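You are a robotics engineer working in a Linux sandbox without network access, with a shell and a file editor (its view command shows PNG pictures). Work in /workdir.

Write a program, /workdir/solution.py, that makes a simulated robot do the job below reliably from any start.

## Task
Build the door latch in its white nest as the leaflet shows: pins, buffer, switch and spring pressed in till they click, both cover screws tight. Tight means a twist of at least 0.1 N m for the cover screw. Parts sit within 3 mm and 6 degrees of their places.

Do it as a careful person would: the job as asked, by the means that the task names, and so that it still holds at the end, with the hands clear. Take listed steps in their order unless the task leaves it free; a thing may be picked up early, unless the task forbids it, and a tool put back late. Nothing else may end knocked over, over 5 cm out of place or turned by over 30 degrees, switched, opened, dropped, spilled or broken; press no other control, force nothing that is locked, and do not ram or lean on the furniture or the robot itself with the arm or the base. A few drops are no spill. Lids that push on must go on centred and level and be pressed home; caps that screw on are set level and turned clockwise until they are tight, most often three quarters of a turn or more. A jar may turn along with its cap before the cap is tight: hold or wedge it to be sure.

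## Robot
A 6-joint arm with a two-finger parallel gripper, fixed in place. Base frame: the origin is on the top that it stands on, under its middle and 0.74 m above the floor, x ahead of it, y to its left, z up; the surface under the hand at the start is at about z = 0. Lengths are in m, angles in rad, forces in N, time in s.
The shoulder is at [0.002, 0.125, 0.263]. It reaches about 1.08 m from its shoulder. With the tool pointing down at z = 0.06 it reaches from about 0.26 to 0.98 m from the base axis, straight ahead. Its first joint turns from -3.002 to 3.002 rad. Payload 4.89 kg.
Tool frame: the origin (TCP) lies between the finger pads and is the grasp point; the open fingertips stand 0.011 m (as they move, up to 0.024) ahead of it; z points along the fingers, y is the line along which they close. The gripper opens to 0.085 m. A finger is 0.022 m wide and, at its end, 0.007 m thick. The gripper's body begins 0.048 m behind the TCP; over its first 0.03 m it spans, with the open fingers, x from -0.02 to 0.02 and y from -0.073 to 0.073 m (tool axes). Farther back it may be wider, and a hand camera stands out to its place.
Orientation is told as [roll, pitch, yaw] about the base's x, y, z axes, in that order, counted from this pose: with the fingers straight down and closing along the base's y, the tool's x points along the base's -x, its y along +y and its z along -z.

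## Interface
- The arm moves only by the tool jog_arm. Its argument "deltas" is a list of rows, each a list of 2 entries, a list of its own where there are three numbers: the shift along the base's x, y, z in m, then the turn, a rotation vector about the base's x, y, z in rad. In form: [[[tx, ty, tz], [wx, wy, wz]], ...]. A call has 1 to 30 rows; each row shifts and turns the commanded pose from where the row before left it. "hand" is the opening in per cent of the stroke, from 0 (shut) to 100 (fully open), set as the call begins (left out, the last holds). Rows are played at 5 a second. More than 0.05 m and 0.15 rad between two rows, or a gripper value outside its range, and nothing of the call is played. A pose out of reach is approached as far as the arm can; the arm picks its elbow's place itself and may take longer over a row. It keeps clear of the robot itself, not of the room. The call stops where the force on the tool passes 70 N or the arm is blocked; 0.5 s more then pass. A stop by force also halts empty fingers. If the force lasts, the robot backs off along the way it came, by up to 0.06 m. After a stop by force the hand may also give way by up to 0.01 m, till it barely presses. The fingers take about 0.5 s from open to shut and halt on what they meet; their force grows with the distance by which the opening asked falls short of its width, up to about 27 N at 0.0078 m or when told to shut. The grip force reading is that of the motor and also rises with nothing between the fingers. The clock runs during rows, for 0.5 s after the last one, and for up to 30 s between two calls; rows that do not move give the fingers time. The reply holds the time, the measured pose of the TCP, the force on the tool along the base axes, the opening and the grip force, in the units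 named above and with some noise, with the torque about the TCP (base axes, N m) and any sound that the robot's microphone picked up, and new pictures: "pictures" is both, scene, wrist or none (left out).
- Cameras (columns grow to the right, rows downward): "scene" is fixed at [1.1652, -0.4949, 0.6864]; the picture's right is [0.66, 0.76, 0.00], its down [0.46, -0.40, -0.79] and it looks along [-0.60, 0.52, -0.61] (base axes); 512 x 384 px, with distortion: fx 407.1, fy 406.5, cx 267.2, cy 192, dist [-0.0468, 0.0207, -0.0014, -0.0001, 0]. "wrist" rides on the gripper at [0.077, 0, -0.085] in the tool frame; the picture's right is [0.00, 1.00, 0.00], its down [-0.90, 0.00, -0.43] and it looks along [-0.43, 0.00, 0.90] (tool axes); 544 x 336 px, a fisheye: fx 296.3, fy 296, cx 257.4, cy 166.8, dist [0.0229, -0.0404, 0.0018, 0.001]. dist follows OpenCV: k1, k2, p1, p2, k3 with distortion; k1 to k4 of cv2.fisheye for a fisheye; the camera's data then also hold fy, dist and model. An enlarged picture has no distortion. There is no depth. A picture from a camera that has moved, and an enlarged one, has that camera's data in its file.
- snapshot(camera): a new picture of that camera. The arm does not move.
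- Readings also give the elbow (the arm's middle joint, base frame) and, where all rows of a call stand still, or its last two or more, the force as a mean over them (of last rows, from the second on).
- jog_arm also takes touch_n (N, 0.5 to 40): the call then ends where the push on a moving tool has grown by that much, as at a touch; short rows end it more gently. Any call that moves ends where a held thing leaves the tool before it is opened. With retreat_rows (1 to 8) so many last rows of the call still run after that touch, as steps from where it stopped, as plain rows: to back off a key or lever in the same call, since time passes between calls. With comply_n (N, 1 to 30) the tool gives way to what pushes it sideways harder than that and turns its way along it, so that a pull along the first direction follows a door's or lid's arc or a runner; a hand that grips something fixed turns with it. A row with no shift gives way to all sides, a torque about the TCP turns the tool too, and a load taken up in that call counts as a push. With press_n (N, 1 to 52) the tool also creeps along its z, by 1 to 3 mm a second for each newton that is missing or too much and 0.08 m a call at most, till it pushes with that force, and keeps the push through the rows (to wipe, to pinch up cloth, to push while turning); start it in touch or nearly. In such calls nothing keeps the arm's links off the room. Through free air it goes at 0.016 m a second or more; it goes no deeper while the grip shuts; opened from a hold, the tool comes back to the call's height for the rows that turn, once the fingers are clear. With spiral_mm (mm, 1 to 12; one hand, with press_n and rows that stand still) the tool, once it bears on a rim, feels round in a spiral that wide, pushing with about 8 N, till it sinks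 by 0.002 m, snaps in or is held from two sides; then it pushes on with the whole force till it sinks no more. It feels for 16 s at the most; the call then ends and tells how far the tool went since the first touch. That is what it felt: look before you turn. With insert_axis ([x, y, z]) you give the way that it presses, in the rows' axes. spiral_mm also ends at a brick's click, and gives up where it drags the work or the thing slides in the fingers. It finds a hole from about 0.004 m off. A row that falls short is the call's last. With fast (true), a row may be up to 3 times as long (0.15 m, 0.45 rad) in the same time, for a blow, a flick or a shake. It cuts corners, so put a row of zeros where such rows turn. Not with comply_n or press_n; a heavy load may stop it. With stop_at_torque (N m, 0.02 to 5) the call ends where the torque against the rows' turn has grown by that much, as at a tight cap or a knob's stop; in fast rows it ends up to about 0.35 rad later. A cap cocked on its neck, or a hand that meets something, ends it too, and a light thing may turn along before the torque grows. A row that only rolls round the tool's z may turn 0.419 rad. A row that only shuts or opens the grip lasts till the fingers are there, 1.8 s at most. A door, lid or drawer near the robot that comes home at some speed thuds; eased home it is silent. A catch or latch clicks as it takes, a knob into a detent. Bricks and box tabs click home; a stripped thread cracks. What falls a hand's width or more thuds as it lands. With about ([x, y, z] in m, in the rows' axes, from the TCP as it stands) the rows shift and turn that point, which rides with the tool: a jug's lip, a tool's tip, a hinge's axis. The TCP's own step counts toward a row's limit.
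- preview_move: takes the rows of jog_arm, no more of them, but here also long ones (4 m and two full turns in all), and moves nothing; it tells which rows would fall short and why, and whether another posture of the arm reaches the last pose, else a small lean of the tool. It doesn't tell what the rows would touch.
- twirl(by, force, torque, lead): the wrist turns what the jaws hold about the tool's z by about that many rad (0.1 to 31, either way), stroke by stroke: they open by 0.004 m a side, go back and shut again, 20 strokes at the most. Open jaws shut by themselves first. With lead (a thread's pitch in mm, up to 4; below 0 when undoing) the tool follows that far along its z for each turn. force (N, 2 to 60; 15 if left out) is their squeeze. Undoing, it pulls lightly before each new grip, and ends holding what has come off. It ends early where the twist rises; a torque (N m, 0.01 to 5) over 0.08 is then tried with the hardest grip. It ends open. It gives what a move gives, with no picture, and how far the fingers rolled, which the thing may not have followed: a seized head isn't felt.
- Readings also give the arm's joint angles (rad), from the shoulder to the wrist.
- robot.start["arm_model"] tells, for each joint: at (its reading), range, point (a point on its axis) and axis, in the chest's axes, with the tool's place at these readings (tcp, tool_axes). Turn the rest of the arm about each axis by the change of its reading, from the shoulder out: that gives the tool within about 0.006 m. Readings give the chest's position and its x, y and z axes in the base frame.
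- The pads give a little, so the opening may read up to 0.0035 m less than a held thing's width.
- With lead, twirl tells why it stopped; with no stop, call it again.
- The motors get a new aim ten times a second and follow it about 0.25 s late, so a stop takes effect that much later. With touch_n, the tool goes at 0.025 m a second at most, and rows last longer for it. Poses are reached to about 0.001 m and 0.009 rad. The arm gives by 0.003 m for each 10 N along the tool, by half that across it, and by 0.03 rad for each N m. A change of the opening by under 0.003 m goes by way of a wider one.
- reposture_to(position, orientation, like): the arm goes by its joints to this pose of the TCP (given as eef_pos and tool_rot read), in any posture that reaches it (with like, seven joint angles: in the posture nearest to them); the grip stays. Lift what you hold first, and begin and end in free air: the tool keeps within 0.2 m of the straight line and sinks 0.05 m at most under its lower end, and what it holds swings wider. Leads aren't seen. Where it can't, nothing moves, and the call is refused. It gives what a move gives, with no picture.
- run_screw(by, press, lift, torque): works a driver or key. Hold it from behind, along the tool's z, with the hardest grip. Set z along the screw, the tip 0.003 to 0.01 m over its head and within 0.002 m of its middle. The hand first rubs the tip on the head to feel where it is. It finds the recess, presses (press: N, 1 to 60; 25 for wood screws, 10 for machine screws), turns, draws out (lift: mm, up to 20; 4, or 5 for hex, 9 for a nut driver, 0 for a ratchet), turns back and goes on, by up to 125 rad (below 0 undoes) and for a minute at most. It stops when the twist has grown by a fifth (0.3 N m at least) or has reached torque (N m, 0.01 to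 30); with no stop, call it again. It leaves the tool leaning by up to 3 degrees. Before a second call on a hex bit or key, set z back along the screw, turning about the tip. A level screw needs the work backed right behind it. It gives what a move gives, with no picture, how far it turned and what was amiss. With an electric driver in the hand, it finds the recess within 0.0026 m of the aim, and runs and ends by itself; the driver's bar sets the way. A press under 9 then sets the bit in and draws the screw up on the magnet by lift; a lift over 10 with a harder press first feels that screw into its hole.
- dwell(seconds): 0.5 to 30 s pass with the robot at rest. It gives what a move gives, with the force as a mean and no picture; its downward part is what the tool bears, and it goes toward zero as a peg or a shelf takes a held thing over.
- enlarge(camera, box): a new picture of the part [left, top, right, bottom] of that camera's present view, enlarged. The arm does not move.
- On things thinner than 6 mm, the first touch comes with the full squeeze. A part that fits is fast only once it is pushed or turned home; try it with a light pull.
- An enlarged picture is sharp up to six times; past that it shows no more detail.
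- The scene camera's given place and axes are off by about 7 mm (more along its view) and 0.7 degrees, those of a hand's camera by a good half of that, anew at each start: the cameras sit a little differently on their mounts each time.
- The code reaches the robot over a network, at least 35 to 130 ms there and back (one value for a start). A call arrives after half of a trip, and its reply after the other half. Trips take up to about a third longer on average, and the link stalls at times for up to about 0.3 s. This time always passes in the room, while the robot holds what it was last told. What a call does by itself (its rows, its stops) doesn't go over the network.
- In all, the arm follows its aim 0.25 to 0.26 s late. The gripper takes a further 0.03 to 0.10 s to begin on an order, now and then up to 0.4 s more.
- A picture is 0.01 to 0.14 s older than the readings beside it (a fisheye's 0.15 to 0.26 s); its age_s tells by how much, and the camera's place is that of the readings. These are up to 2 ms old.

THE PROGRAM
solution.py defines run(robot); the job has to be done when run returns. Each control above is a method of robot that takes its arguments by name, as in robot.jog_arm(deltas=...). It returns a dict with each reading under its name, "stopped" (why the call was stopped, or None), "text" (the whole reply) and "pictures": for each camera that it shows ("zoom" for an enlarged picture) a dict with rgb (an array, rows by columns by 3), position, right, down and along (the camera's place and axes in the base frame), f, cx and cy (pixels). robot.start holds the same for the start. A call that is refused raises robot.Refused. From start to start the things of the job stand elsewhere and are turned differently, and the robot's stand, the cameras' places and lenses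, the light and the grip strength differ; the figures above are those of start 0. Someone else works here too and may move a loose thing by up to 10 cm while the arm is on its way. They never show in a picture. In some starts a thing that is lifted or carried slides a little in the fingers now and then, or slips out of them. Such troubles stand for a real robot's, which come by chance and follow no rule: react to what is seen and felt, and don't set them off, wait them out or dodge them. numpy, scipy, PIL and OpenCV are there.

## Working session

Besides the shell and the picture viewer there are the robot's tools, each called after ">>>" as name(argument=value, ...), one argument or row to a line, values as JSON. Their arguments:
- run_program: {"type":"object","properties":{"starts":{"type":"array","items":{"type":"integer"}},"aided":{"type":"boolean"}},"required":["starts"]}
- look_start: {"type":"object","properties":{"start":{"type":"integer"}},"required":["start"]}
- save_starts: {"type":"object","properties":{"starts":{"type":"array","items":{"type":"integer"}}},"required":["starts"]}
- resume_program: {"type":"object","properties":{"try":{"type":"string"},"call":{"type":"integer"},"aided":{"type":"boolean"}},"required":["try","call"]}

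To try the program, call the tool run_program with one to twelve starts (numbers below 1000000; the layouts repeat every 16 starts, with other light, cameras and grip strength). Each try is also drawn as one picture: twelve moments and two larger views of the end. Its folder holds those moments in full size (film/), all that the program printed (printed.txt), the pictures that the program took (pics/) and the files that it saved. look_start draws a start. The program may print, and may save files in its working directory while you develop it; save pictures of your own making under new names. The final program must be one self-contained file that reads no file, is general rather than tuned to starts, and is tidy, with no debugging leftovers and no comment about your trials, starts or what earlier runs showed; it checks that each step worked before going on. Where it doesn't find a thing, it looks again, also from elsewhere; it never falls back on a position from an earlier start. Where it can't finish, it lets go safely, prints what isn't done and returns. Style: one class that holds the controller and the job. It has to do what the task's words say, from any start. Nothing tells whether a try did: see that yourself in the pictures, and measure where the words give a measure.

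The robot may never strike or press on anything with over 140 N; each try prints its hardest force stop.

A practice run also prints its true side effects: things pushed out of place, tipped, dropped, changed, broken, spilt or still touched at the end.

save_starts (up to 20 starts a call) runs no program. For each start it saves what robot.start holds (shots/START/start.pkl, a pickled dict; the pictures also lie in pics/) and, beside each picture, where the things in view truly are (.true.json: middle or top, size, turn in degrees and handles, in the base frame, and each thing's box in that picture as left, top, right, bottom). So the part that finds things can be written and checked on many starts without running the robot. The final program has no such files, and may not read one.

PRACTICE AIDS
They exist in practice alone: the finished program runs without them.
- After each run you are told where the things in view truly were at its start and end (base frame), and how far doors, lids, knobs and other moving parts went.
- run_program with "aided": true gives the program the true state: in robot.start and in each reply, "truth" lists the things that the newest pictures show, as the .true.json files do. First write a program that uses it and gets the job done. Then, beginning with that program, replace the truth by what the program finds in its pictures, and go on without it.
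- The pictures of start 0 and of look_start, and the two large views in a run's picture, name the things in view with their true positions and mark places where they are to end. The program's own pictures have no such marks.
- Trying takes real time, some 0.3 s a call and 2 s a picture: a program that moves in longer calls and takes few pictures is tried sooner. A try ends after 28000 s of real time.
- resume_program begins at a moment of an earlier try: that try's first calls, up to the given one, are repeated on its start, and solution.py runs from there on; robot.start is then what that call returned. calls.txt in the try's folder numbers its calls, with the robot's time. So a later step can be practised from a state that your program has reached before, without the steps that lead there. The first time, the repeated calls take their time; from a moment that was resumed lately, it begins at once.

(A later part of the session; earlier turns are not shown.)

>>> run_program(
  starts=[127,136,137,138,139,140,141,142,143,144,145,146],
)

```text
start 127: the program ran to its end; ended at 996 s after 457 calls; force stops 0; side effects: none; picture: runs/049_start127/film.png
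truly, at the start (base frame, m): latch frame middle [0.581, 0.052, 0.012], turned -119.0 degrees; latch claw middle [0.443, 0.251, 0.008], turned 133.0 degrees; latch pawl middle [0.461, 0.338, 0.008], turned -150.0 degrees; release lever middle [0.568, 0.395, 0.01], turned 78.0 degrees; latch cover middle [0.291, 0.374, 0.009], turned -140.0 degrees; pivot pin middle [0.775, 0.385, 0.015], turned 90.0 degrees; pivot pin middle [0.749, 0.298, 0.015], turned -62.0 degrees; rubber buffer middle [0.817, 0.343, 0.009], turned 28.0 degrees; micro switch middle [0.685, 0.084, 0.008], turned 174.0 degrees; pawl spring middle [0.976, 0.328, 0.007], turned -42.0 degrees; cover screw middle [0.725, 0.185, 0.008], turned -163.0 degrees; cover screw middle [0.873, 0.313, 0.008], turned -23.0 degrees
truly, at the end (base frame, m): latch frame middle [0.6, 0.27, 0.032], turned 0.0 degrees; latch claw middle [0.587, 0.262, 0.034], turned 2.0 degrees; latch pawl middle [0.623, 0.263, 0.034], turned -1.0 degrees; release lever middle [0.649, 0.268, 0.046], turned -2.0 degrees; latch cover middle [0.6, 0.279, 0.052], turned -1.0 degrees; pivot pin middle [0.628, 0.28, 0.035], turned 91.0 degrees; pivot pin middle [0.574, 0.262, 0.035], turned -122.0 degrees; pawl spring middle [0.643, 0.256, 0.028], turned 0.0 degrees; cover screw middle [0.548, 0.298, 0.042], turned -15.0 degrees; cover screw middle [0.652, 0.298, 0.042], turned 60.0 degrees; electric cross screwdriver middle [0.875, 0.419, 0.159], turned -12.0 degrees; way bar (green end pushed in: it drives in; red: o middle [0.873, 0.414, 0.109], slid to 0.005 (shut -0.005, open 0.005); leaflet middle [0.535, 0.581, 0.133], turned 0.0 degrees; electric cross screwdriver shaft middle [0.873, 0.418, 0.055], turned to 0.1 degrees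 (shut 0.0, open 360.0); tool block middle [0.873, 0.419, 0.035], turned -12.0 degrees
truly, parts that move: way bar (green end pushed in: it drives in; red: o slides from -5 (shut) to 5 (open) mm: 5 at the start, 5 to 5 on the way, 5 at the end; electric cross screwdriver shaft turns from 0 (shut) to 360 (open) degrees: -0 at the start, -0 to 0.1 on the way, 0.1 at the end
The latch is built and both screws are tight.

start 136: the program ran to its end; ended at 1402 s after 617 calls; force stops 0; side effects: none; picture: runs/049_start136/film.png
truly, at the start (base frame, m): latch frame middle [0.349, -0.62, 0.012], turned 105.0 degrees; latch claw middle [0.161, -0.954, 0.008], turned 105.0 degrees; latch pawl middle [0.213, -0.801, 0.008], turned 175.0 degrees; release lever middle [0.311, -0.836, 0.01], turned 11.0 degrees; latch cover middle [0.137, -0.496, 0.009], turned 42.0 degrees; pivot pin middle [0.413, -0.466, 0.015], turned 10.0 degrees; pivot pin middle [0.367, -0.389, 0.015], turned -6.0 degrees; rubber buffer middle [0.187, -0.357, 0.009], turned -160.0 degrees; micro switch middle [0.455, -0.526, 0.008], turned -12.0 degrees; pawl spring middle [0.345, -0.495, 0.007], turned -155.0 degrees; electric cross screwdriver middle [0.081, -0.318, 0.159], turned 68.0 degrees; tool block middle [0.08, -0.318, 0.035], turned 68.0 degrees; leaflet middle [-0.136, -0.59, 0.133], turned 91.0 degrees
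truly, at the end (base frame, m): latch frame middle [0.23, -0.6, 0.032], turned 90.0 degrees; latch claw middle [0.238, -0.613, 0.034], turned 93.0 degrees; latch pawl middle [0.237, -0.577, 0.034], turned 89.0 degrees; release lever middle [0.232, -0.551, 0.046], turned 88.0 degrees; latch cover middle [0.221, -0.6, 0.052], turned 90.0 degrees; pivot pin middle [0.22, -0.572, 0.035], turned -102.0 degrees; pawl spring middle [0.244, -0.557, 0.028], turned 90.0 degrees; cover screw middle [0.202, -0.548, 0.042], turned 100.0 degrees; cover screw middle [0.202, -0.652, 0.042], turned 84.0 degrees; electric cross screwdriver middle [0.079, -0.319, 0.159], turned 68.0 degrees; tool block middle [0.08, -0.318, 0.035], turned 68.0 degrees; leaflet middle [-0.136, -0.59, 0.133], turned 91.0 degrees
truly, parts that move: way bar (green end pushed in: it drives in; red: o slides from -5 (shut) to 5 (open) mm: 5 at the start, 5 to 5 on the way, 5 at the end; electric cross screwdriver shaft turns from 0 (shut) to 360 (open) degrees: -0 at the start, -0 to 0.1 on the way, 0.1 at the end
The latch is built and both screws are tight.

start 137: the program ran to its end; ended at 1062 s after 483 calls; force stops 0; side effects: none; picture: runs/049_start137/film.png
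truly, at the start (base frame, m): latch frame middle [0.487, 0.103, 0.012], turned -91.0 degrees; latch claw middle [0.146, 0.217, 0.008], turned -167.0 degrees; latch pawl middle [0.367, 0.187, 0.008], turned 71.0 degrees; release lever middle [0.439, 0.42, 0.01], turned -88.0 degrees; latch cover middle [0.371, 0.3, 0.009], turned -88.0 degrees; pivot pin middle [0.571, 0.179, 0.015], turned -85.0 degrees; pivot pin middle [0.692, 0.042, 0.015], turned 165.0 degrees; rubber buffer middle [0.604, 0.216, 0.009], turned 76.0 degrees; micro switch middle [0.524, 0.396, 0.008], turned 56.0 degrees; pawl spring middle [0.617, 0.271, 0.006], turned -180.0 degrees; electric cross screwdriver middle [0.74, 0.388, 0.159], turned -8.0 degrees; way bar (green end pushed in: it drives in; red: o middle [0.74, 0.384, 0.108], slid to 0.005 (shut -0.005, open 0.005)
truly, at the end (base frame, m): latch frame middle [0.5, 0.27, 0.032], turned 0.0 degrees; latch claw middle [0.487, 0.262, 0.034], turned 1.0 degrees; latch pawl middle [0.523, 0.263, 0.034], turned -1.0 degrees; release lever middle [0.549, 0.269, 0.046], turned -1.0 degrees; latch cover middle [0.5, 0.279, 0.052], turned 0.0 degrees; pivot pin middle [0.528, 0.28, 0.035], turned -69.0 degrees; pivot pin middle [0.474, 0.262, 0.035], turned 150.0 degrees; pawl spring middle [0.543, 0.256, 0.028], turned -1.0 degrees; cover screw middle [0.552, 0.298, 0.042], turned -108.0 degrees; cover screw middle [0.448, 0.298, 0.042], turned 25.0 degrees; electric cross screwdriver middle [0.743, 0.391, 0.159], turned -9.0 degrees; way bar (green end pushed in: it drives in; red: o middle [0.741, 0.386, 0.109], slid to 0.005 (shut -0.005, open 0.005); electric cross screwdriver shaft middle [0.741, 0.39, 0.055], turned to 0.0 degrees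 (shut 0.0, open 360.0); tool block middle [0.741, 0.39, 0.035], turned -8.0 degrees; leaflet middle [0.512, 0.6, 0.133], turned 2.0 degrees
truly, parts that move: way bar (green end pushed in: it drives in; red: o slides from -5 (shut) to 5 (open) mm: 5 at the start, 5 to 5 on the way, 5 at the end; electric cross screwdriver shaft turns from 0 (shut) to 360 (open) degrees: -0 at the start, -0 to -0 on the way, 0 at the end
The latch is built and both screws are tight.

start 138: the program ran to its end; ended at 1228 s after 478 calls; force stops 0; side effects: none; picture: runs/049_start138/film.png
truly, at the start (base frame, m): latch frame middle [0.11, 0.399, 0.012], turned -57.0 degrees; latch claw middle [-0.093, 0.48, 0.008], turned -25.0 degrees; latch pawl middle [0.029, 0.549, 0.008], turned 165.0 degrees; release lever middle [0.208, 0.246, 0.01], turned 94.0 degrees; latch cover middle [0.124, 0.709, 0.009], turned 17.0 degrees; pivot pin middle [0.259, 0.704, 0.015], turned -33.0 degrees; pivot pin middle [0.062, 0.635, 0.015], turned 82.0 degrees; rubber buffer middle [0.437, 0.809, 0.008], turned 141.0 degrees; micro switch middle [0.3, 0.538, 0.008], turned 14.0 degrees; pawl spring middle [0.273, 0.475, 0.007], turned 118.0 degrees; cover screw middle [0.441, 0.619, 0.008], turned 42.0 degrees; leaflet middle [-0.029, 0.825, 0.133], turned 41.0 degrees
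truly, at the end (base frame, m): latch frame middle [0.198, 0.58, 0.032], turned 45.0 degrees; release lever middle [0.208, 0.246, 0.01], turned 94.0 degrees; latch cover middle [0.124, 0.709, 0.009], turned 17.0 degrees; pivot pin middle [0.211, 0.607, 0.035], turned -63.0 degrees; cover screw middle [0.441, 0.619, 0.008], turned 42.0 degrees; cover screw middle [0.368, 0.713, 0.01], turned 65.0 degrees
truly, parts that move: way bar (green end pushed in: it drives in; red: o slides from -5 (shut) to 5 (open) mm: 5 at the start, 5 to 5 on the way, 5 at the end; electric cross screwdriver shaft turns from 0 (shut) to 360 (open) degrees: -0 at the start, -0 to -0 on the way, -0 at the end
Stopped: no switch was found that could be gripped. Not done: setting in the switch, setting in the spring, setting in the claw, setting in the pawl, setting in the lever, setting in the cover, setting in the screw, setting in the screw, tightening the screws, the last check, clearing away.

start 139: the program ran to its end; ended at 1509 s after 669 calls; force stops 0; side effects: none; picture: runs/049_start139/film.png
truly, at the start (base frame, m): latch frame middle [0.472, -0.793, 0.012], turned 37.0 degrees; latch claw middle [0.348, -0.749, 0.008], turned 19.0 degrees; latch pawl middle [0.347, -0.861, 0.008], turned 48.0 degrees; release lever middle [0.195, -0.74, 0.01], turned 27.0 degrees; latch cover middle [0.11, -0.674, 0.009], turned 38.0 degrees; pivot pin middle [0.248, -0.369, 0.015], turned -140.0 degrees; pivot pin middle [0.463, -0.663, 0.015], turned 27.0 degrees; rubber buffer middle [0.293, -0.529, 0.009], turned -177.0 degrees; micro switch middle [0.157, -0.358, 0.008], turned 45.0 degrees; pawl spring middle [0.111, -0.564, 0.007], turned -96.0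 degrees; cover screw middle [0.203, -0.523, 0.005], turned 159.0 degrees; cover screw middle [0.147, -0.549, 0.008], turned -150.0 degrees; electric cross screwdriver middle [-0.014, -0.464, 0.159], turned 131.0 degrees; way bar (green end pushed in: it drives in; red: o middle [-0.01, -0.461, 0.108], slid to 0.005 (shut -0.005, open 0.005); tool block middle [-0.015, -0.465, 0.035], turned 131.0 degrees; leaflet middle [-0.095, -0.759, 0.133], turned 128.0 degrees
truly, at the end (base frame, m): latch frame middle [0.233, -0.615, 0.032], turned 135.0 degrees; latch claw middle [0.248, -0.619, 0.034], turned 138.0 degrees; latch pawl middle [0.222, -0.594, 0.034], turned 135.0 degrees; release lever middle [0.2, -0.58, 0.046], turned 133.0 degrees; latch cover middle [0.227, -0.622, 0.052], turned 135.0 degrees; pivot pin middle [0.257, -0.628, 0.035], turned -138.0 degrees; pivot pin middle [0.206, -0.603, 0.035], turned 40.0 degrees; pawl spring middle [0.213, -0.575, 0.028], turned 139.0 degrees; cover screw middle [0.25, -0.672, 0.042], turned 136.0 degrees; cover screw middle [0.177, -0.598, 0.042], turned 135.0 degrees; electric cross screwdriver middle [-0.014, -0.465, 0.159], turned 131.0 degrees; way bar (green end pushed in: it drives in; red: o middle [-0.01, -0.462, 0.109], slid to 0.005 (shut -0.005, open 0.005); electric cross screwdriver shaft middle [-0.014, -0.465, 0.055], turned to 0.1 degrees (shut 0.0, open 360.0); tool block middle [-0.013, -0.465, 0.035], turned 131.0 degrees; leaflet middle [-0.095, -0.759, 0.133], turned 128.0 degrees
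truly, parts that move: way bar (green end pushed in: it drives in; red: o slides from -5 (shut) to 5 (open) mm: 5 at the start, 5 to 5 on the way, 5 at the end; electric cross screwdriver shaft turns from 0 (shut) to 360 (open) degrees: -0 at the start, -0 to 0.1 on the way, 0.1 at the end
The latch is built and both screws are tight.

start 140: the program ran to its end; ended at 894 s after 445 calls; force stops 0; side effects: none; picture: runs/049_start140/film.png
truly, at the start (base frame, m): latch frame middle [0.611, 0.113, 0.012], turned 5.0 degrees; latch claw middle [0.542, 0.409, 0.008], turned -85.0 degrees; latch pawl middle [0.413, 0.366, 0.008], turned -89.0 degrees; release lever middle [0.396, 0.176, 0.01], turned -26.0 degrees; latch cover middle [0.659, 0.363, 0.009], turned 20.0 degrees; pivot pin middle [0.579, 0.471, 0.015], turned 128.0 degrees; pivot pin middle [0.774, 0.133, 0.015], turned -123.0 degrees; rubber buffer middle [0.769, 0.089, 0.009], turned -3.0 degrees; micro switch middle [0.962, 0.203, 0.008], turned -54.0 degrees; pawl spring middle [0.791, 0.296, 0.007], turned -12.0 degrees; cover screw middle [0.756, 0.314, 0.008], turned -157.0 degrees; cover screw middle [0.943, 0.256, 0.008], turned 119.0 degrees; electric cross screwdriver middle [0.798, 0.403, 0.159], turned -7.0 degrees; way bar (green end pushed in: it drives in; red: o middle [0.798, 0.399, 0.108], slid to 0.005 (shut -0.005, open 0.005); electric cross screwdriver shaft middle [0.798, 0.404, 0.055], turned to -0.0 degrees (shut 0.0, open 360.0); tool block middle [0.798, 0.405, 0.035], turned -7.0 degrees
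truly, at the end (base frame, m): latch frame middle [0.6, 0.27, 0.032], turned 0.0 degrees; latch claw middle [0.587, 0.261, 0.034], turned -2.0 degrees; latch pawl middle [0.624, 0.263, 0.034], turned 1.0 degrees; release lever middle [0.649, 0.269, 0.046], turned 0.0 degrees; latch cover middle [0.6, 0.279, 0.052], turned 0.0 degrees; pivot pin middle [0.628, 0.28, 0.035], turned 101.0 degrees; pivot pin middle [0.574, 0.262, 0.035], turned -150.0 degrees; pawl spring middle [0.643, 0.256, 0.028], turned 0.0 degrees; cover screw middle [0.652, 0.298, 0.042], turned -60.0 degrees; cover screw middle [0.548, 0.298, 0.042], turned -99.0 degrees; electric cross screwdriver middle [0.8, 0.405, 0.159], turned -7.0 degrees; way bar (green end pushed in: it drives in; red: o middle [0.799, 0.4, 0.109], slid to 0.005 (shut -0.005, open 0.005); electric cross screwdriver shaft middle [0.799, 0.405, 0.055], turned to 0.0 degrees (shut 0.0, open 360.0); tool block middle [0.799, 0.405, 0.035], turned -7.0 degrees; leaflet middle [0.612, 0.612, 0.133], turned -3.0 degrees
truly, parts that move: way bar (green end pushed in: it drives in; red: o slides from -5 (shut) to 5 (open) mm: 5 at the start, 5 to 5 on the way, 5 at the end; electric cross screwdriver shaft turns from 0 (shut) to 360 (open) degrees: -0 at the start, -0 to -0 on the way, 0 at the end
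The latch is built and both screws are tight.

start 141: the program ran to its end; ended at 958 s after 466 calls; force stops 0; side effects: none; picture: runs/049_start141/film.png
truly, at the start (base frame, m): latch frame middle [0.594, 0.112, 0.012], turned 18.0 degrees; latch claw middle [0.364, 0.337, 0.008], turned -15.0 degrees; latch pawl middle [0.274, 0.287, 0.008], turned -35.0 degrees; release lever middle [0.257, 0.434, 0.01], turned 68.0 degrees; latch cover middle [0.412, 0.05, 0.009], turned -33.0 degrees; pivot pin middle [0.439, 0.352, 0.015], turned 146.0 degrees; pivot pin middle [0.529, 0.405, 0.015], turned 26.0 degrees; rubber buffer middle [0.518, 0.363, 0.009], turned -15.0 degrees; micro switch middle [0.921, 0.139, 0.008], turned 60.0 degrees; pawl spring middle [0.661, 0.258, 0.006], turned -90.0 degrees; cover screw middle [0.823, 0.139, 0.008], turned 178.0 degrees
truly, at the end (base frame, m): latch frame middle [0.55, 0.27, 0.032], turned 0.0 degrees; latch claw middle [0.537, 0.262, 0.034], turned 2.0 degrees; latch pawl middle [0.573, 0.263, 0.034], turned -2.0 degrees; release lever middle [0.599, 0.269, 0.046], turned -1.0 degrees; latch cover middle [0.55, 0.279, 0.052], turned 0.0 degrees; pivot pin middle [0.524, 0.262, 0.035], turned 87.0 degrees; pivot pin middle [0.578, 0.28, 0.035], turned 10.0 degrees; pawl spring middle [0.593, 0.256, 0.028], turned 0.0 degrees; cover screw middle [0.602, 0.298, 0.042], turned -36.0 degrees; cover screw middle [0.498, 0.298, 0.042], turned -84.0 degrees; electric cross screwdriver middle [0.752, 0.335, 0.159], turned -11.0 degrees; way bar (green end pushed in: it drives in; red: o middle [0.75, 0.329, 0.109], slid to 0.005 (shut -0.005, open 0.005); electric cross screwdriver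 shaft middle [0.75, 0.334, 0.055], turned to 0.0 degrees (shut 0.0, open 360.0); tool block middle [0.75, 0.334, 0.035], turned -11.0 degrees; leaflet middle [0.624, 0.62, 0.133], turned -3.0 degrees
truly, parts that move: way bar (green end pushed in: it drives in; red: o slides from -5 (shut) to 5 (open) mm: 5 at the start, 5 to 5 on the way, 5 at the end; electric cross screwdriver shaft turns from 0 (shut) to 360 (open) degrees: -0 at the start, -0 to -0 on the way, 0 at the end
The latch is built and both screws are tight.

start 142: the program ran to its end; ended at 1138 s after 520 calls; force stops 0; side effects: none; picture: runs/049_start142/film.png
truly, at the start (base frame, m): latch frame middle [0.554, 0.039, 0.012], turned 23.0 degrees; latch claw middle [0.24, 0.251, 0.008], turned 56.0 degrees; latch pawl middle [0.371, 0.451, 0.008], turned -51.0 degrees; release lever middle [0.656, 0.316, 0.01], turned 0.0 degrees; latch cover middle [0.435, 0.3, 0.009], turned 116.0 degrees; pivot pin middle [0.869, 0.118, 0.015], turned -74.0 degrees; pivot pin middle [0.838, 0.328, 0.015], turned -148.0 degrees; rubber buffer middle [0.736, 0.093, 0.009], turned 167.0 degrees; micro switch middle [0.789, 0.292, 0.008], turned 45.0 degrees; pawl spring middle [0.697, 0.104, 0.007], turned -144.0 degrees; cover screw middle [0.732, 0.329, 0.008], turned 33.0 degrees; cover screw middle [0.67, 0.134, 0.008], turned 169.0 degrees
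truly, at the end (base frame, m): latch frame middle [0.6, 0.22, 0.032], turned 0.0 degrees; latch claw middle [0.587, 0.212, 0.034], turned 0.0 degrees; latch pawl middle [0.624, 0.213, 0.034], turned -1.0 degrees; release lever middle [0.649, 0.219, 0.046], turned -2.0 degrees; latch cover middle [0.6, 0.229, 0.052], turned 0.0 degrees; pivot pin middle [0.628, 0.23, 0.035], turned -151.0 degrees; pivot pin middle [0.574, 0.212, 0.035], turned 140.0 degrees; pawl spring middle [0.643, 0.206, 0.028], turned 0.0 degrees; cover screw middle [0.548, 0.248, 0.042], turned 164.0 degrees; cover screw middle [0.652, 0.248, 0.042], turned -65.0 degrees; leaflet middle [0.656, 0.496, 0.133], turned -3.0 degrees; electric cross screwdriver middle [0.923, 0.322, 0.159], turned 7.0 degrees; way bar (green end pushed in: it drives in; red: o middle [0.924, 0.317, 0.108], slid to 0.005 (shut -0.005, open 0.005); electric cross screwdriver shaft middle [0.924, 0.323, 0.055], turned to 0.1 degrees (shut 0.0, open 360.0); tool block middle [0.925, 0.323, 0.035], turned 1.0 degrees
truly, parts that move: way bar (green end pushed in: it drives in; red: o slides from -5 (shut) to 5 (open) mm: 5 at the start, 5 to 5 on the way, 5 at the end; electric cross screwdriver shaft turns from 0 (shut) to 360 (open) degrees: -0 at the start, -0 to 0.1 on the way, 0.1 at the end
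The latch is built and both screws are tight.

start 143: the program ran to its end; ended at 1134 s after 508 calls; force stops 0; side effects: none; picture: runs/049_start143/film.png
truly, at the start (base frame, m): latch frame middle [0.581, 0.052, 0.012], turned -119.0 degrees; latch claw middle [0.443, 0.251, 0.008], turned 133.0 degrees; latch pawl middle [0.461, 0.338, 0.008], turned -150.0 degrees; release lever middle [0.568, 0.395, 0.01], turned 78.0 degrees; latch cover middle [0.291, 0.374, 0.009], turned -140.0 degrees; pivot pin middle [0.775, 0.385, 0.015], turned 90.0 degrees; pivot pin middle [0.749, 0.298, 0.015], turned -62.0 degrees; rubber buffer middle [0.817, 0.343, 0.009], turned 28.0 degrees; micro switch middle [0.685, 0.084, 0.008], turned 174.0 degrees; pawl spring middle [0.976, 0.328, 0.007], turned -42.0 degrees; cover screw middle [0.725, 0.185, 0.008], turned -163.0 degrees; cover screw middle [0.873, 0.313, 0.008], turned -23.0 degrees; electric cross screwdriver middle [0.874, 0.418, 0.159], turned -12.0 degrees; way bar (green end pushed in: it drives in; red: o middle [0.873, 0.413, 0.108], slid to 0.005 (shut -0.005, open 0.005)
truly, at the end (base frame, m): latch frame middle [0.6, 0.27, 0.032], turned 0.0 degrees; latch claw middle [0.587, 0.262, 0.034], turned 0.0 degrees; latch pawl middle [0.623, 0.263, 0.034], turned -1.0 degrees; release lever middle [0.649, 0.269, 0.046], turned 0.0 degrees; latch cover middle [0.6, 0.279, 0.052], turned -1.0 degrees; pivot pin middle [0.628, 0.28, 0.035], turned 91.0 degrees; pivot pin middle [0.574, 0.262, 0.035], turned -105.0 degrees; pawl spring middle [0.643, 0.256, 0.028], turned 1.0 degrees; cover screw middle [0.652, 0.298, 0.042], turned -21.0 degrees; cover screw middle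 [0.548, 0.298, 0.042], turned 63.0 degrees; electric cross screwdriver middle [0.874, 0.418, 0.159], turned -12.0 degrees; way bar (green end pushed in: it drives in; red: o middle [0.872, 0.414, 0.108], slid to 0.005 (shut -0.005, open 0.005); leaflet middle [0.535, 0.581, 0.133], turned 0.0 degrees; tool block middle [0.874, 0.42, 0.035], turned -12.0 degrees
truly, parts that move: way bar (green end pushed in: it drives in; red: o slides from -5 (shut) to 5 (open) mm: 5 at the start, 5 to 5 on the way, 5 at the end; electric cross screwdriver shaft turns from 0 (shut) to 360 (open) degrees: -0 at the start, -0 to 0.1 on the way, 0.1 at the end
The latch is built and both screws are tight.

start 144: the program ran to its end; ended at 1058 s after 507 calls; force stops 0; side effects: none; picture: runs/049_start144/film.png
truly, at the start (base frame, m): latch frame middle [0.476, -0.043, 0.012], turned -146.0 degrees; latch claw middle [0.374, 0.119, 0.008], turned -114.0 degrees; latch pawl middle [0.218, 0.142, 0.008], turned -61.0 degrees; release lever middle [0.397, 0.245, 0.01], turned -101.0 degrees; latch cover middle [0.527, 0.253, 0.009], turned 18.0 degrees; pivot pin middle [0.934, 0.172, 0.015], turned 6.0 degrees; pivot pin middle [0.642, 0.023, 0.015], turned -117.0 degrees; rubber buffer middle [0.77, 0.246, 0.009], turned 79.0 degrees; micro switch middle [0.629, -0.04, 0.008], turned -151.0 degrees; pawl spring middle [0.958, -0.068, 0.007], turned -164.0 degrees; cover screw middle [0.918, 0.016, 0.008], turned 108.0 degrees; leaflet middle [0.64, 0.445, 0.133], turned -5.0 degrees
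truly, at the end (base frame, m): latch frame middle [0.6, 0.12, 0.032], turned 0.0 degrees; latch claw middle [0.587, 0.112, 0.034], turned 2.0 degrees; latch pawl middle [0.623, 0.113, 0.034], turned -2.0 degrees; release lever middle [0.648, 0.118, 0.046], turned -3.0 degrees; latch cover middle [0.6, 0.129, 0.052], turned 0.0 degrees; pivot pin middle [0.574, 0.112, 0.035], turned -99.0 degrees; pivot pin middle [0.628, 0.13, 0.035], turned -101.0 degrees; pawl spring middle [0.643, 0.106, 0.028], turned 0.0 degrees; cover screw middle [0.548, 0.148, 0.042], turned -32.0 degrees; cover screw middle [0.652, 0.148, 0.042], turned -133.0 degrees; leaflet middle [0.64, 0.445, 0.133], turned -5.0 degrees; electric cross screwdriver middle [0.923, 0.267, 0.159], turned -16.0 degrees; way bar (green end pushed in: it drives in; red: o middle [0.923, 0.263, 0.108], slid to 0.005 (shut -0.005, open 0.005); tool block middle [0.924, 0.269, 0.035], turned -16.0 degrees
truly, parts that move: way bar (green end pushed in: it drives in; red: o slides from -5 (shut) to 5 (open) mm: 5 at the start, 5 to 5 on the way, 5 at the end; electric cross screwdriver shaft turns from 0 (shut) to 360 (open) degrees: -0 at the start, -0 to 0.1 on the way, 0.1 at the end
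The latch is built and both screws are tight.

start 145: the program ran to its end; ended at 912 s after 437 calls; force stops 0; side effects: none; picture: runs/049_start145/film.png
truly, at the start (base frame, m): latch frame middle [0.36, 0.002, 0.012], turned -87.0 degrees; latch claw middle [0.167, 0.227, 0.008], turned 96.0 degrees; latch pawl middle [0.132, 0.3, 0.008], turned 107.0 degrees; release lever middle [0.414, 0.336, 0.01], turned 126.0 degrees; latch cover middle [0.535, 0.314, 0.009], turned -57.0 degrees; pivot pin middle [0.62, 0.232, 0.015], turned 63.0 degrees; pivot pin middle [0.345, 0.318, 0.015], turned -47.0 degrees; rubber buffer middle [0.745, 0.199, 0.009], turned -63.0 degrees; micro switch middle [0.484, 0.041, 0.008], turned -45.0 degrees; pawl spring middle [0.576, 0.077, 0.007], turned -116.0 degrees; cover screw middle [0.587, 0.164, 0.008], turned 34.0 degrees; cover screw middle [0.641, 0.288, 0.008], turned 151.0 degrees; leaflet middle [0.499, 0.501, 0.133], turned 0.0 degrees
truly, at the end (base frame, m): latch frame middle [0.45, 0.17, 0.032], turned 0.0 degrees; latch claw middle [0.437, 0.162, 0.034], turned 0.0 degrees; latch pawl middle [0.473, 0.163, 0.034], turned -2.0 degrees; release lever middle [0.498, 0.168, 0.046], turned -3.0 degrees; latch cover middle [0.45, 0.179, 0.052], turned 0.0 degrees; pivot pin middle [0.424, 0.162, 0.035], turned 1.0 degrees; pivot pin middle [0.478, 0.18, 0.035], turned -77.0 degrees; pawl spring middle [0.493, 0.156, 0.028], turned 0.0 degrees; cover screw middle [0.502, 0.198, 0.042], turned 163.0 degrees; cover screw middle [0.398, 0.198, 0.042], turned -97.0 degrees; electric cross screwdriver middle [0.765, 0.291, 0.159], turned 22.0 degrees; leaflet middle [0.499, 0.501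, 0.133], turned 0.0 degrees; way bar (green end pushed in: it drives in; red: o middle [0.766, 0.287, 0.108], slid to 0.005 (shut -0.005, open 0.005); electric cross screwdriver shaft middle [0.764, 0.292, 0.055], turned to 0.0 degrees (shut 0.0, open 360.0); tool block middle [0.763, 0.293, 0.035], turned 22.0 degrees
truly, parts that move: way bar (green end pushed in: it drives in; red: o slides from -5 (shut) to 5 (open) mm: 5 at the start, 5 to 5 on the way, 5 at the end; electric cross screwdriver shaft turns from 0 (shut) to 360 (open) degrees: -0 at the start, -0 to -0 on the way, 0 at the end
The latch is built and both screws are tight.

start 146: the program ran to its end; ended at 1069 s after 543 calls; force stops 0; side effects: none; picture: runs/049_start146/film.png
truly, at the start (base frame, m): latch frame middle [0.465, 0.028, 0.012], turned 175.0 degrees; latch claw middle [0.338, 0.333, 0.008], turned -121.0 degrees; latch pawl middle [0.178, 0.164, 0.008], turned -22.0 degrees; release lever middle [0.256, 0.217, 0.01], turned -46.0 degrees; latch cover middle [0.48, 0.347, 0.009], turned 147.0 degrees; pivot pin middle [0.486, 0.121, 0.015], turned 18.0 degrees; pivot pin middle [0.619, 0.148, 0.015], turned -127.0 degrees; rubber buffer middle [0.7, 0.068, 0.009], turned -134.0 degrees; micro switch middle [0.898, 0.14, 0.008], turned -162.0 degrees; pawl spring middle [0.535, 0.115, 0.007], turned -13.0 degrees; cover screw middle [0.593, 0.065, 0.008], turned 103.0 degrees; cover screw middle [0.663, 0.335, 0.008], turned 106.0 degrees
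truly, at the end (base frame, m): latch frame middle [0.5, 0.22, 0.032], turned 0.0 degrees; latch claw middle [0.487, 0.212, 0.034], turned 2.0 degrees; latch pawl middle [0.523, 0.213, 0.034], turned -2.0 degrees; release lever middle [0.549, 0.219, 0.046], turned -1.0 degrees; latch cover middle [0.5, 0.229, 0.052], turned 0.0 degrees; pivot pin middle [0.474, 0.212, 0.035], turned -29.0 degrees; pivot pin middle [0.528, 0.23, 0.035], turned -111.0 degrees; pawl spring middle [0.543, 0.206, 0.028], turned 1.0 degrees; cover screw middle [0.448, 0.248, 0.042], turned -101.0 degrees; cover screw middle [0.552, 0.248, 0.042], turned -121.0 degrees; electric cross screwdriver middle [0.814, 0.319, 0.159], turned -33.0 degrees; leaflet middle [0.466, 0.529, 0.133], turned 0.0 degrees; way bar (green end pushed in: it drives in; red: o middle [0.811, 0.315, 0.109], slid to 0.005 (shut -0.005, open 0.005); electric cross screwdriver shaft middle [0.813, 0.319, 0.055], turned to 0.0 degrees (shut 0.0, open 360.0); tool block middle [0.813, 0.319, 0.035], turned -32.0 degrees
truly, parts that move: way bar (green end pushed in: it drives in; red: o slides from -5 (shut) to 5 (open) mm: 5 at the start, 5 to 5 on the way, 5 at the end; electric cross screwdriver shaft turns from 0 (shut) to 360 (open) degrees: -0 at the start, -0 to -0 on the way, 0 at the end
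The latch is built and both screws are tight.
```

```bash
cd /workdir; grep -n -A70 "MARK find switch" runs/049_start138/trace.txt | cut -d- -f2- | cut -c1-230 | head -75
```

```text
157:[306 759s] MARK find switch real 1129 cpu 206
[310 767s] examine switch 0.68 [299. 538.   8.] -> 0.78 cpu3
[310 767s] find switch 299.72 541.29 -0.02 /0.0 0.0 14.3; 0.78 t0 None cpu3
[310 767s] plan switch 1 (4.0, '-0.00 -11.00 35.16 /127.3 -127.3 -0.0;', 30.5) 
[320 784s] close_on True 22.0 21.5 -0.37 -0.31 0.54 /0.2 -0.0 -0.1; 
[321 785s] pick True 22.0 
[323 788s] look_at_hold 1.58 -0.01 1.27 /0.4 6.0 0.2; 0.93 
[332 803s]     jog_arm {'press_n': 7, 'insert_axis': [0, 0, -1], 'spiral_mm': 2.5} | the tool went since the first touch: [0.0003, -0.0022, -0.0023] / stopped in row 3: it sank and bears again, or is held from two sides; the comma
[332 803s] lower True -0.27 -2.33 0.78 /0.6 -1.5 0.3; [-0.1  1.6  1.6] False 
[339 816s] inspect 0.29 0.03 0.64 /-0.3 -0.4 -8.1; None cpu2
[339 816s] sits False cpu2
[339 816s] set_in False cpu2
169:[339 816s] MARK find switch real 1182 cpu 211
[343 826s] reconsider switch 2 0.78 -> 0.78 161.78 576.36 20.10 /-0.0 -0.0 35.7; cpu22
[343 826s] examine switch 3 [164. 574.  29.] -> 0.78 cpu26
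[343 826s] find switch 161.78 576.36 20.10 /-0.0 -0.0 35.7; 0.78 t0 None cpu26
[343 826s] plan switch 1 None 
[343 826s] plan switch 12 None cpu4
[343 826s] plan switch 12 None cpu3
[343 826s] restage None cpu7
177:[343 826s] MARK find switch real 1224 cpu 244
[347 866s] examine switch 0.78 [164. 574.  28.] -> 0.9 cpu4
[347 866s] find switch 161.84 576.44 20.11 /0.0 0.0 35.6; 0.9 t0 None cpu4
[347 866s] plan switch 1 (8.2, '0.00 -11.00 35.16 /127.3 127.3 0.0;', 30.5) 
[352 882s]     jog_arm {'touch_n': 4} | stopped in row 5: the force on the tool changed by as much as was asked; the commanded pose now lies on the row's line, as far along as the tool got F [0.7, 0.2, 0.7] w 0.0308
[352 882s] close_on False 30.8 21.5 -0.35 -0.82 -10.92 /0.2 -0.0 0.0; 
[353 883s] pick False 30.8 
184:[353 883s] MARK find switch real 1256 cpu 249
[357 893s] examine switch 0.9 [164. 574.  28.] -> 0.89 cpu4
[357 893s] find switch 161.80 576.37 20.11 /0.0 -0.0 35.7; 0.89 t0 None cpu4
[357 893s] plan switch 1 (14.0, '-0.00 -11.00 35.16 /127.3 -127.3 -0.0;', 30.5) 
[361 903s]     jog_arm {'touch_n': 4} | stopped in row 6: the force on the tool changed by as much as was asked; the commanded pose now lies on the row's line, as far along as the tool got F [0.4, 0.2, 0.6] w 0.0308
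[361 903s] close_on False 30.8 21.5 -0.15 -1.03 -11.02 /-0.3 0.1 0.0; 
[362 905s] pick False 30.8 
191:[362 905s] MARK find switch real 1274 cpu 253
[366 914s] examine switch 0.89 [164. 574.  28.] -> 0.87 cpu4
[366 914s] find switch 161.91 576.48 20.11 /0.0 -0.0 35.4; 0.87 t0 None cpu4
[366 914s] plan switch 1 (14.2, '0.00 -11.00 35.16 /127.3 127.3 0.0;', 30.5) 
[371 929s]     jog_arm {'touch_n': 4} | stopped in row 5: the force on the tool changed by as much as was asked; the commanded pose now lies on the row's line, as far along as the tool got F [-0.7, 0.4, 1.4] w 0.0308
[371 929s] close_on False 30.8 21.5 -0.43 0.15 -11.22 /0.1 0.0 0.1; 
[372 931s] pick False 30.8 
198:[372 931s] MARK find switch real 1298 cpu 257
[376 941s] examine switch 0.87 [164. 574.  28.] -> 0.89 cpu4
[376 941s] find switch 161.57 576.38 20.13 /0.0 0.0 35.9; 0.89 t0 None cpu4
[376 941s] plan switch 1 (20.0, '-0.00 -11.00 35.16 /127.3 -127.3 -0.0;', 30.5) 
[380 951s]     jog_arm {'touch_n': 4} | stopped in row 5: the force on the tool changed by as much as was asked; the commanded pose now lies on the row's line, as far along as the tool got F [0.6, 0.1, -0.1] w 0.0308
[380 951s] close_on False 30.8 21.5 -0.14 0.04 -10.91 /0.0 -0.3 0.2; 
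[381 953s] pick False 30.8 
205:[381 953s] MARK find switch real 1315 cpu 262
[385 961s] examine switch 0.89 [164. 574.  28.] -> None cpu4
[385 961s] MARK search real 1325 cpu 266
[389 975s] search switch 0 claw:0.81 pawl:0.75 lever:0.80 cover:0.64 buffer:0.37(t90) screw:0.80! screw:0.83! switch:0.75! spring:0.63(t12) cpu4
[394 994s] reconsider switch 2 0.73 -> 0.85 161.65 577.10 21.15 /2.7 -0.0 36.3; cpu21
[394 994s] examine switch 0.75 [164. 574.  28.] -> None cpu25
[394 994s] MARK search real 1373 cpu 295
[398 1028s] search switch 1 claw:0.81 pawl:0.75 lever:0.80 cover:0.64 buffer:0.37(t90) screw:0.80! screw:0.83! spring:0.63(t12) switch:0.79! cpu4
[398 1028s] MARK search real 1389 cpu 299
[414 1064s]     jog_arm {} | out of reach, approached as far as the arm can: row 10 (row 10: the arm would meet the robot's body; short by 0.013 m and 0.087 rad) F [0.5, 0.0, 0.2] w 0.0308
[415 1067s] travel failed 29.28 264.43 342.69 /170.0 -46.9 16.3;
[416 1070s]     jog_arm {} | out of reach, approached as far as the arm can: row 10 (row 10: the arm would meet the robot's body; short by 0.007 m and 0.052 rad) F [1.0, 1.0, 0.3] w 0.0308
[417 1072s] travel failed 25.51 251.68 342.69 /177.4 -16.8 17.0;
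[418 1074s]     jog_arm {} | out of reach, approached as far as the arm can: row 7 (row 7: the arm would meet the robot's body; short by 0.028 m and 0.105 rad) F [0.0, 0.3, 0.0] w 0.0308
[419 1077s] travel failed 0.47 262.33 338.67 /16.4 173.0 -0.9;
[420 1079s]     jog_arm {} | out of reach, approached as far as the arm can: row 9 (row 9: the arm would meet the robot's body; short by 0.025 m and 0.122 rad) F [-0.6, -0.3, -0.1] w 0.0308
[421 1082s] travel failed 9.40 283.00 338.67 /46.2 167.7 -2.5;
[423 1086s] search switch 2 claw:0.86 pawl:0.88 lever:0.84 cover:0.89 buffer:0.37(t90) switch:0.76 spring:0.62(t12) screw:0.59 screw:0.38(t77) screw:0.80 cpu12
[423 1086s] MARK search real 1433 cpu 311
[439 1129s]     jog_arm {} | out of reach, approached as far as the arm can: row 10 (row 10: the arm would meet the robot's body; short by 0.014 m and 0.087 rad) F [0.4, -0.8, -0.4] w 0.0308
[440 1132s] travel failed 29.28 264.43 342.69 /170.0 -46.9 16.3;
[441 1134s]     jog_arm {} | out of reach, approached as far as the arm can: row 10 (row 10: the arm would meet the robot's body; short by 0.006 m and 0.035 rad) F [0.5, 0.6, 0.6] w 0.0308
[442 1138s] travel failed 25.51 251.68 342.69 /177.4 -16.8 17.0;
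[443 1140s]     jog_arm {} | out of reach, approached as far as the arm can: row 7 (row 7: the arm would meet the robot's body; short by 0.027 m and 0.105 rad) F [0.0, -0.3, -0.9] w 0.0308
[444 1142s] travel failed 0.47 262.33 338.67 /16.4 173.0 -0.9;
[445 1144s]     jog_arm {} | out of reach, approached as far as the arm can: row 9 (row 9: the arm would meet the robot's body; short by 0.026 m and 0.122 rad) F [0.1, -0.7, 0.1] w 0.0308
[446 1147s] travel failed 9.40 283.00 338.67 /46.2 167.7 -2.5;
```

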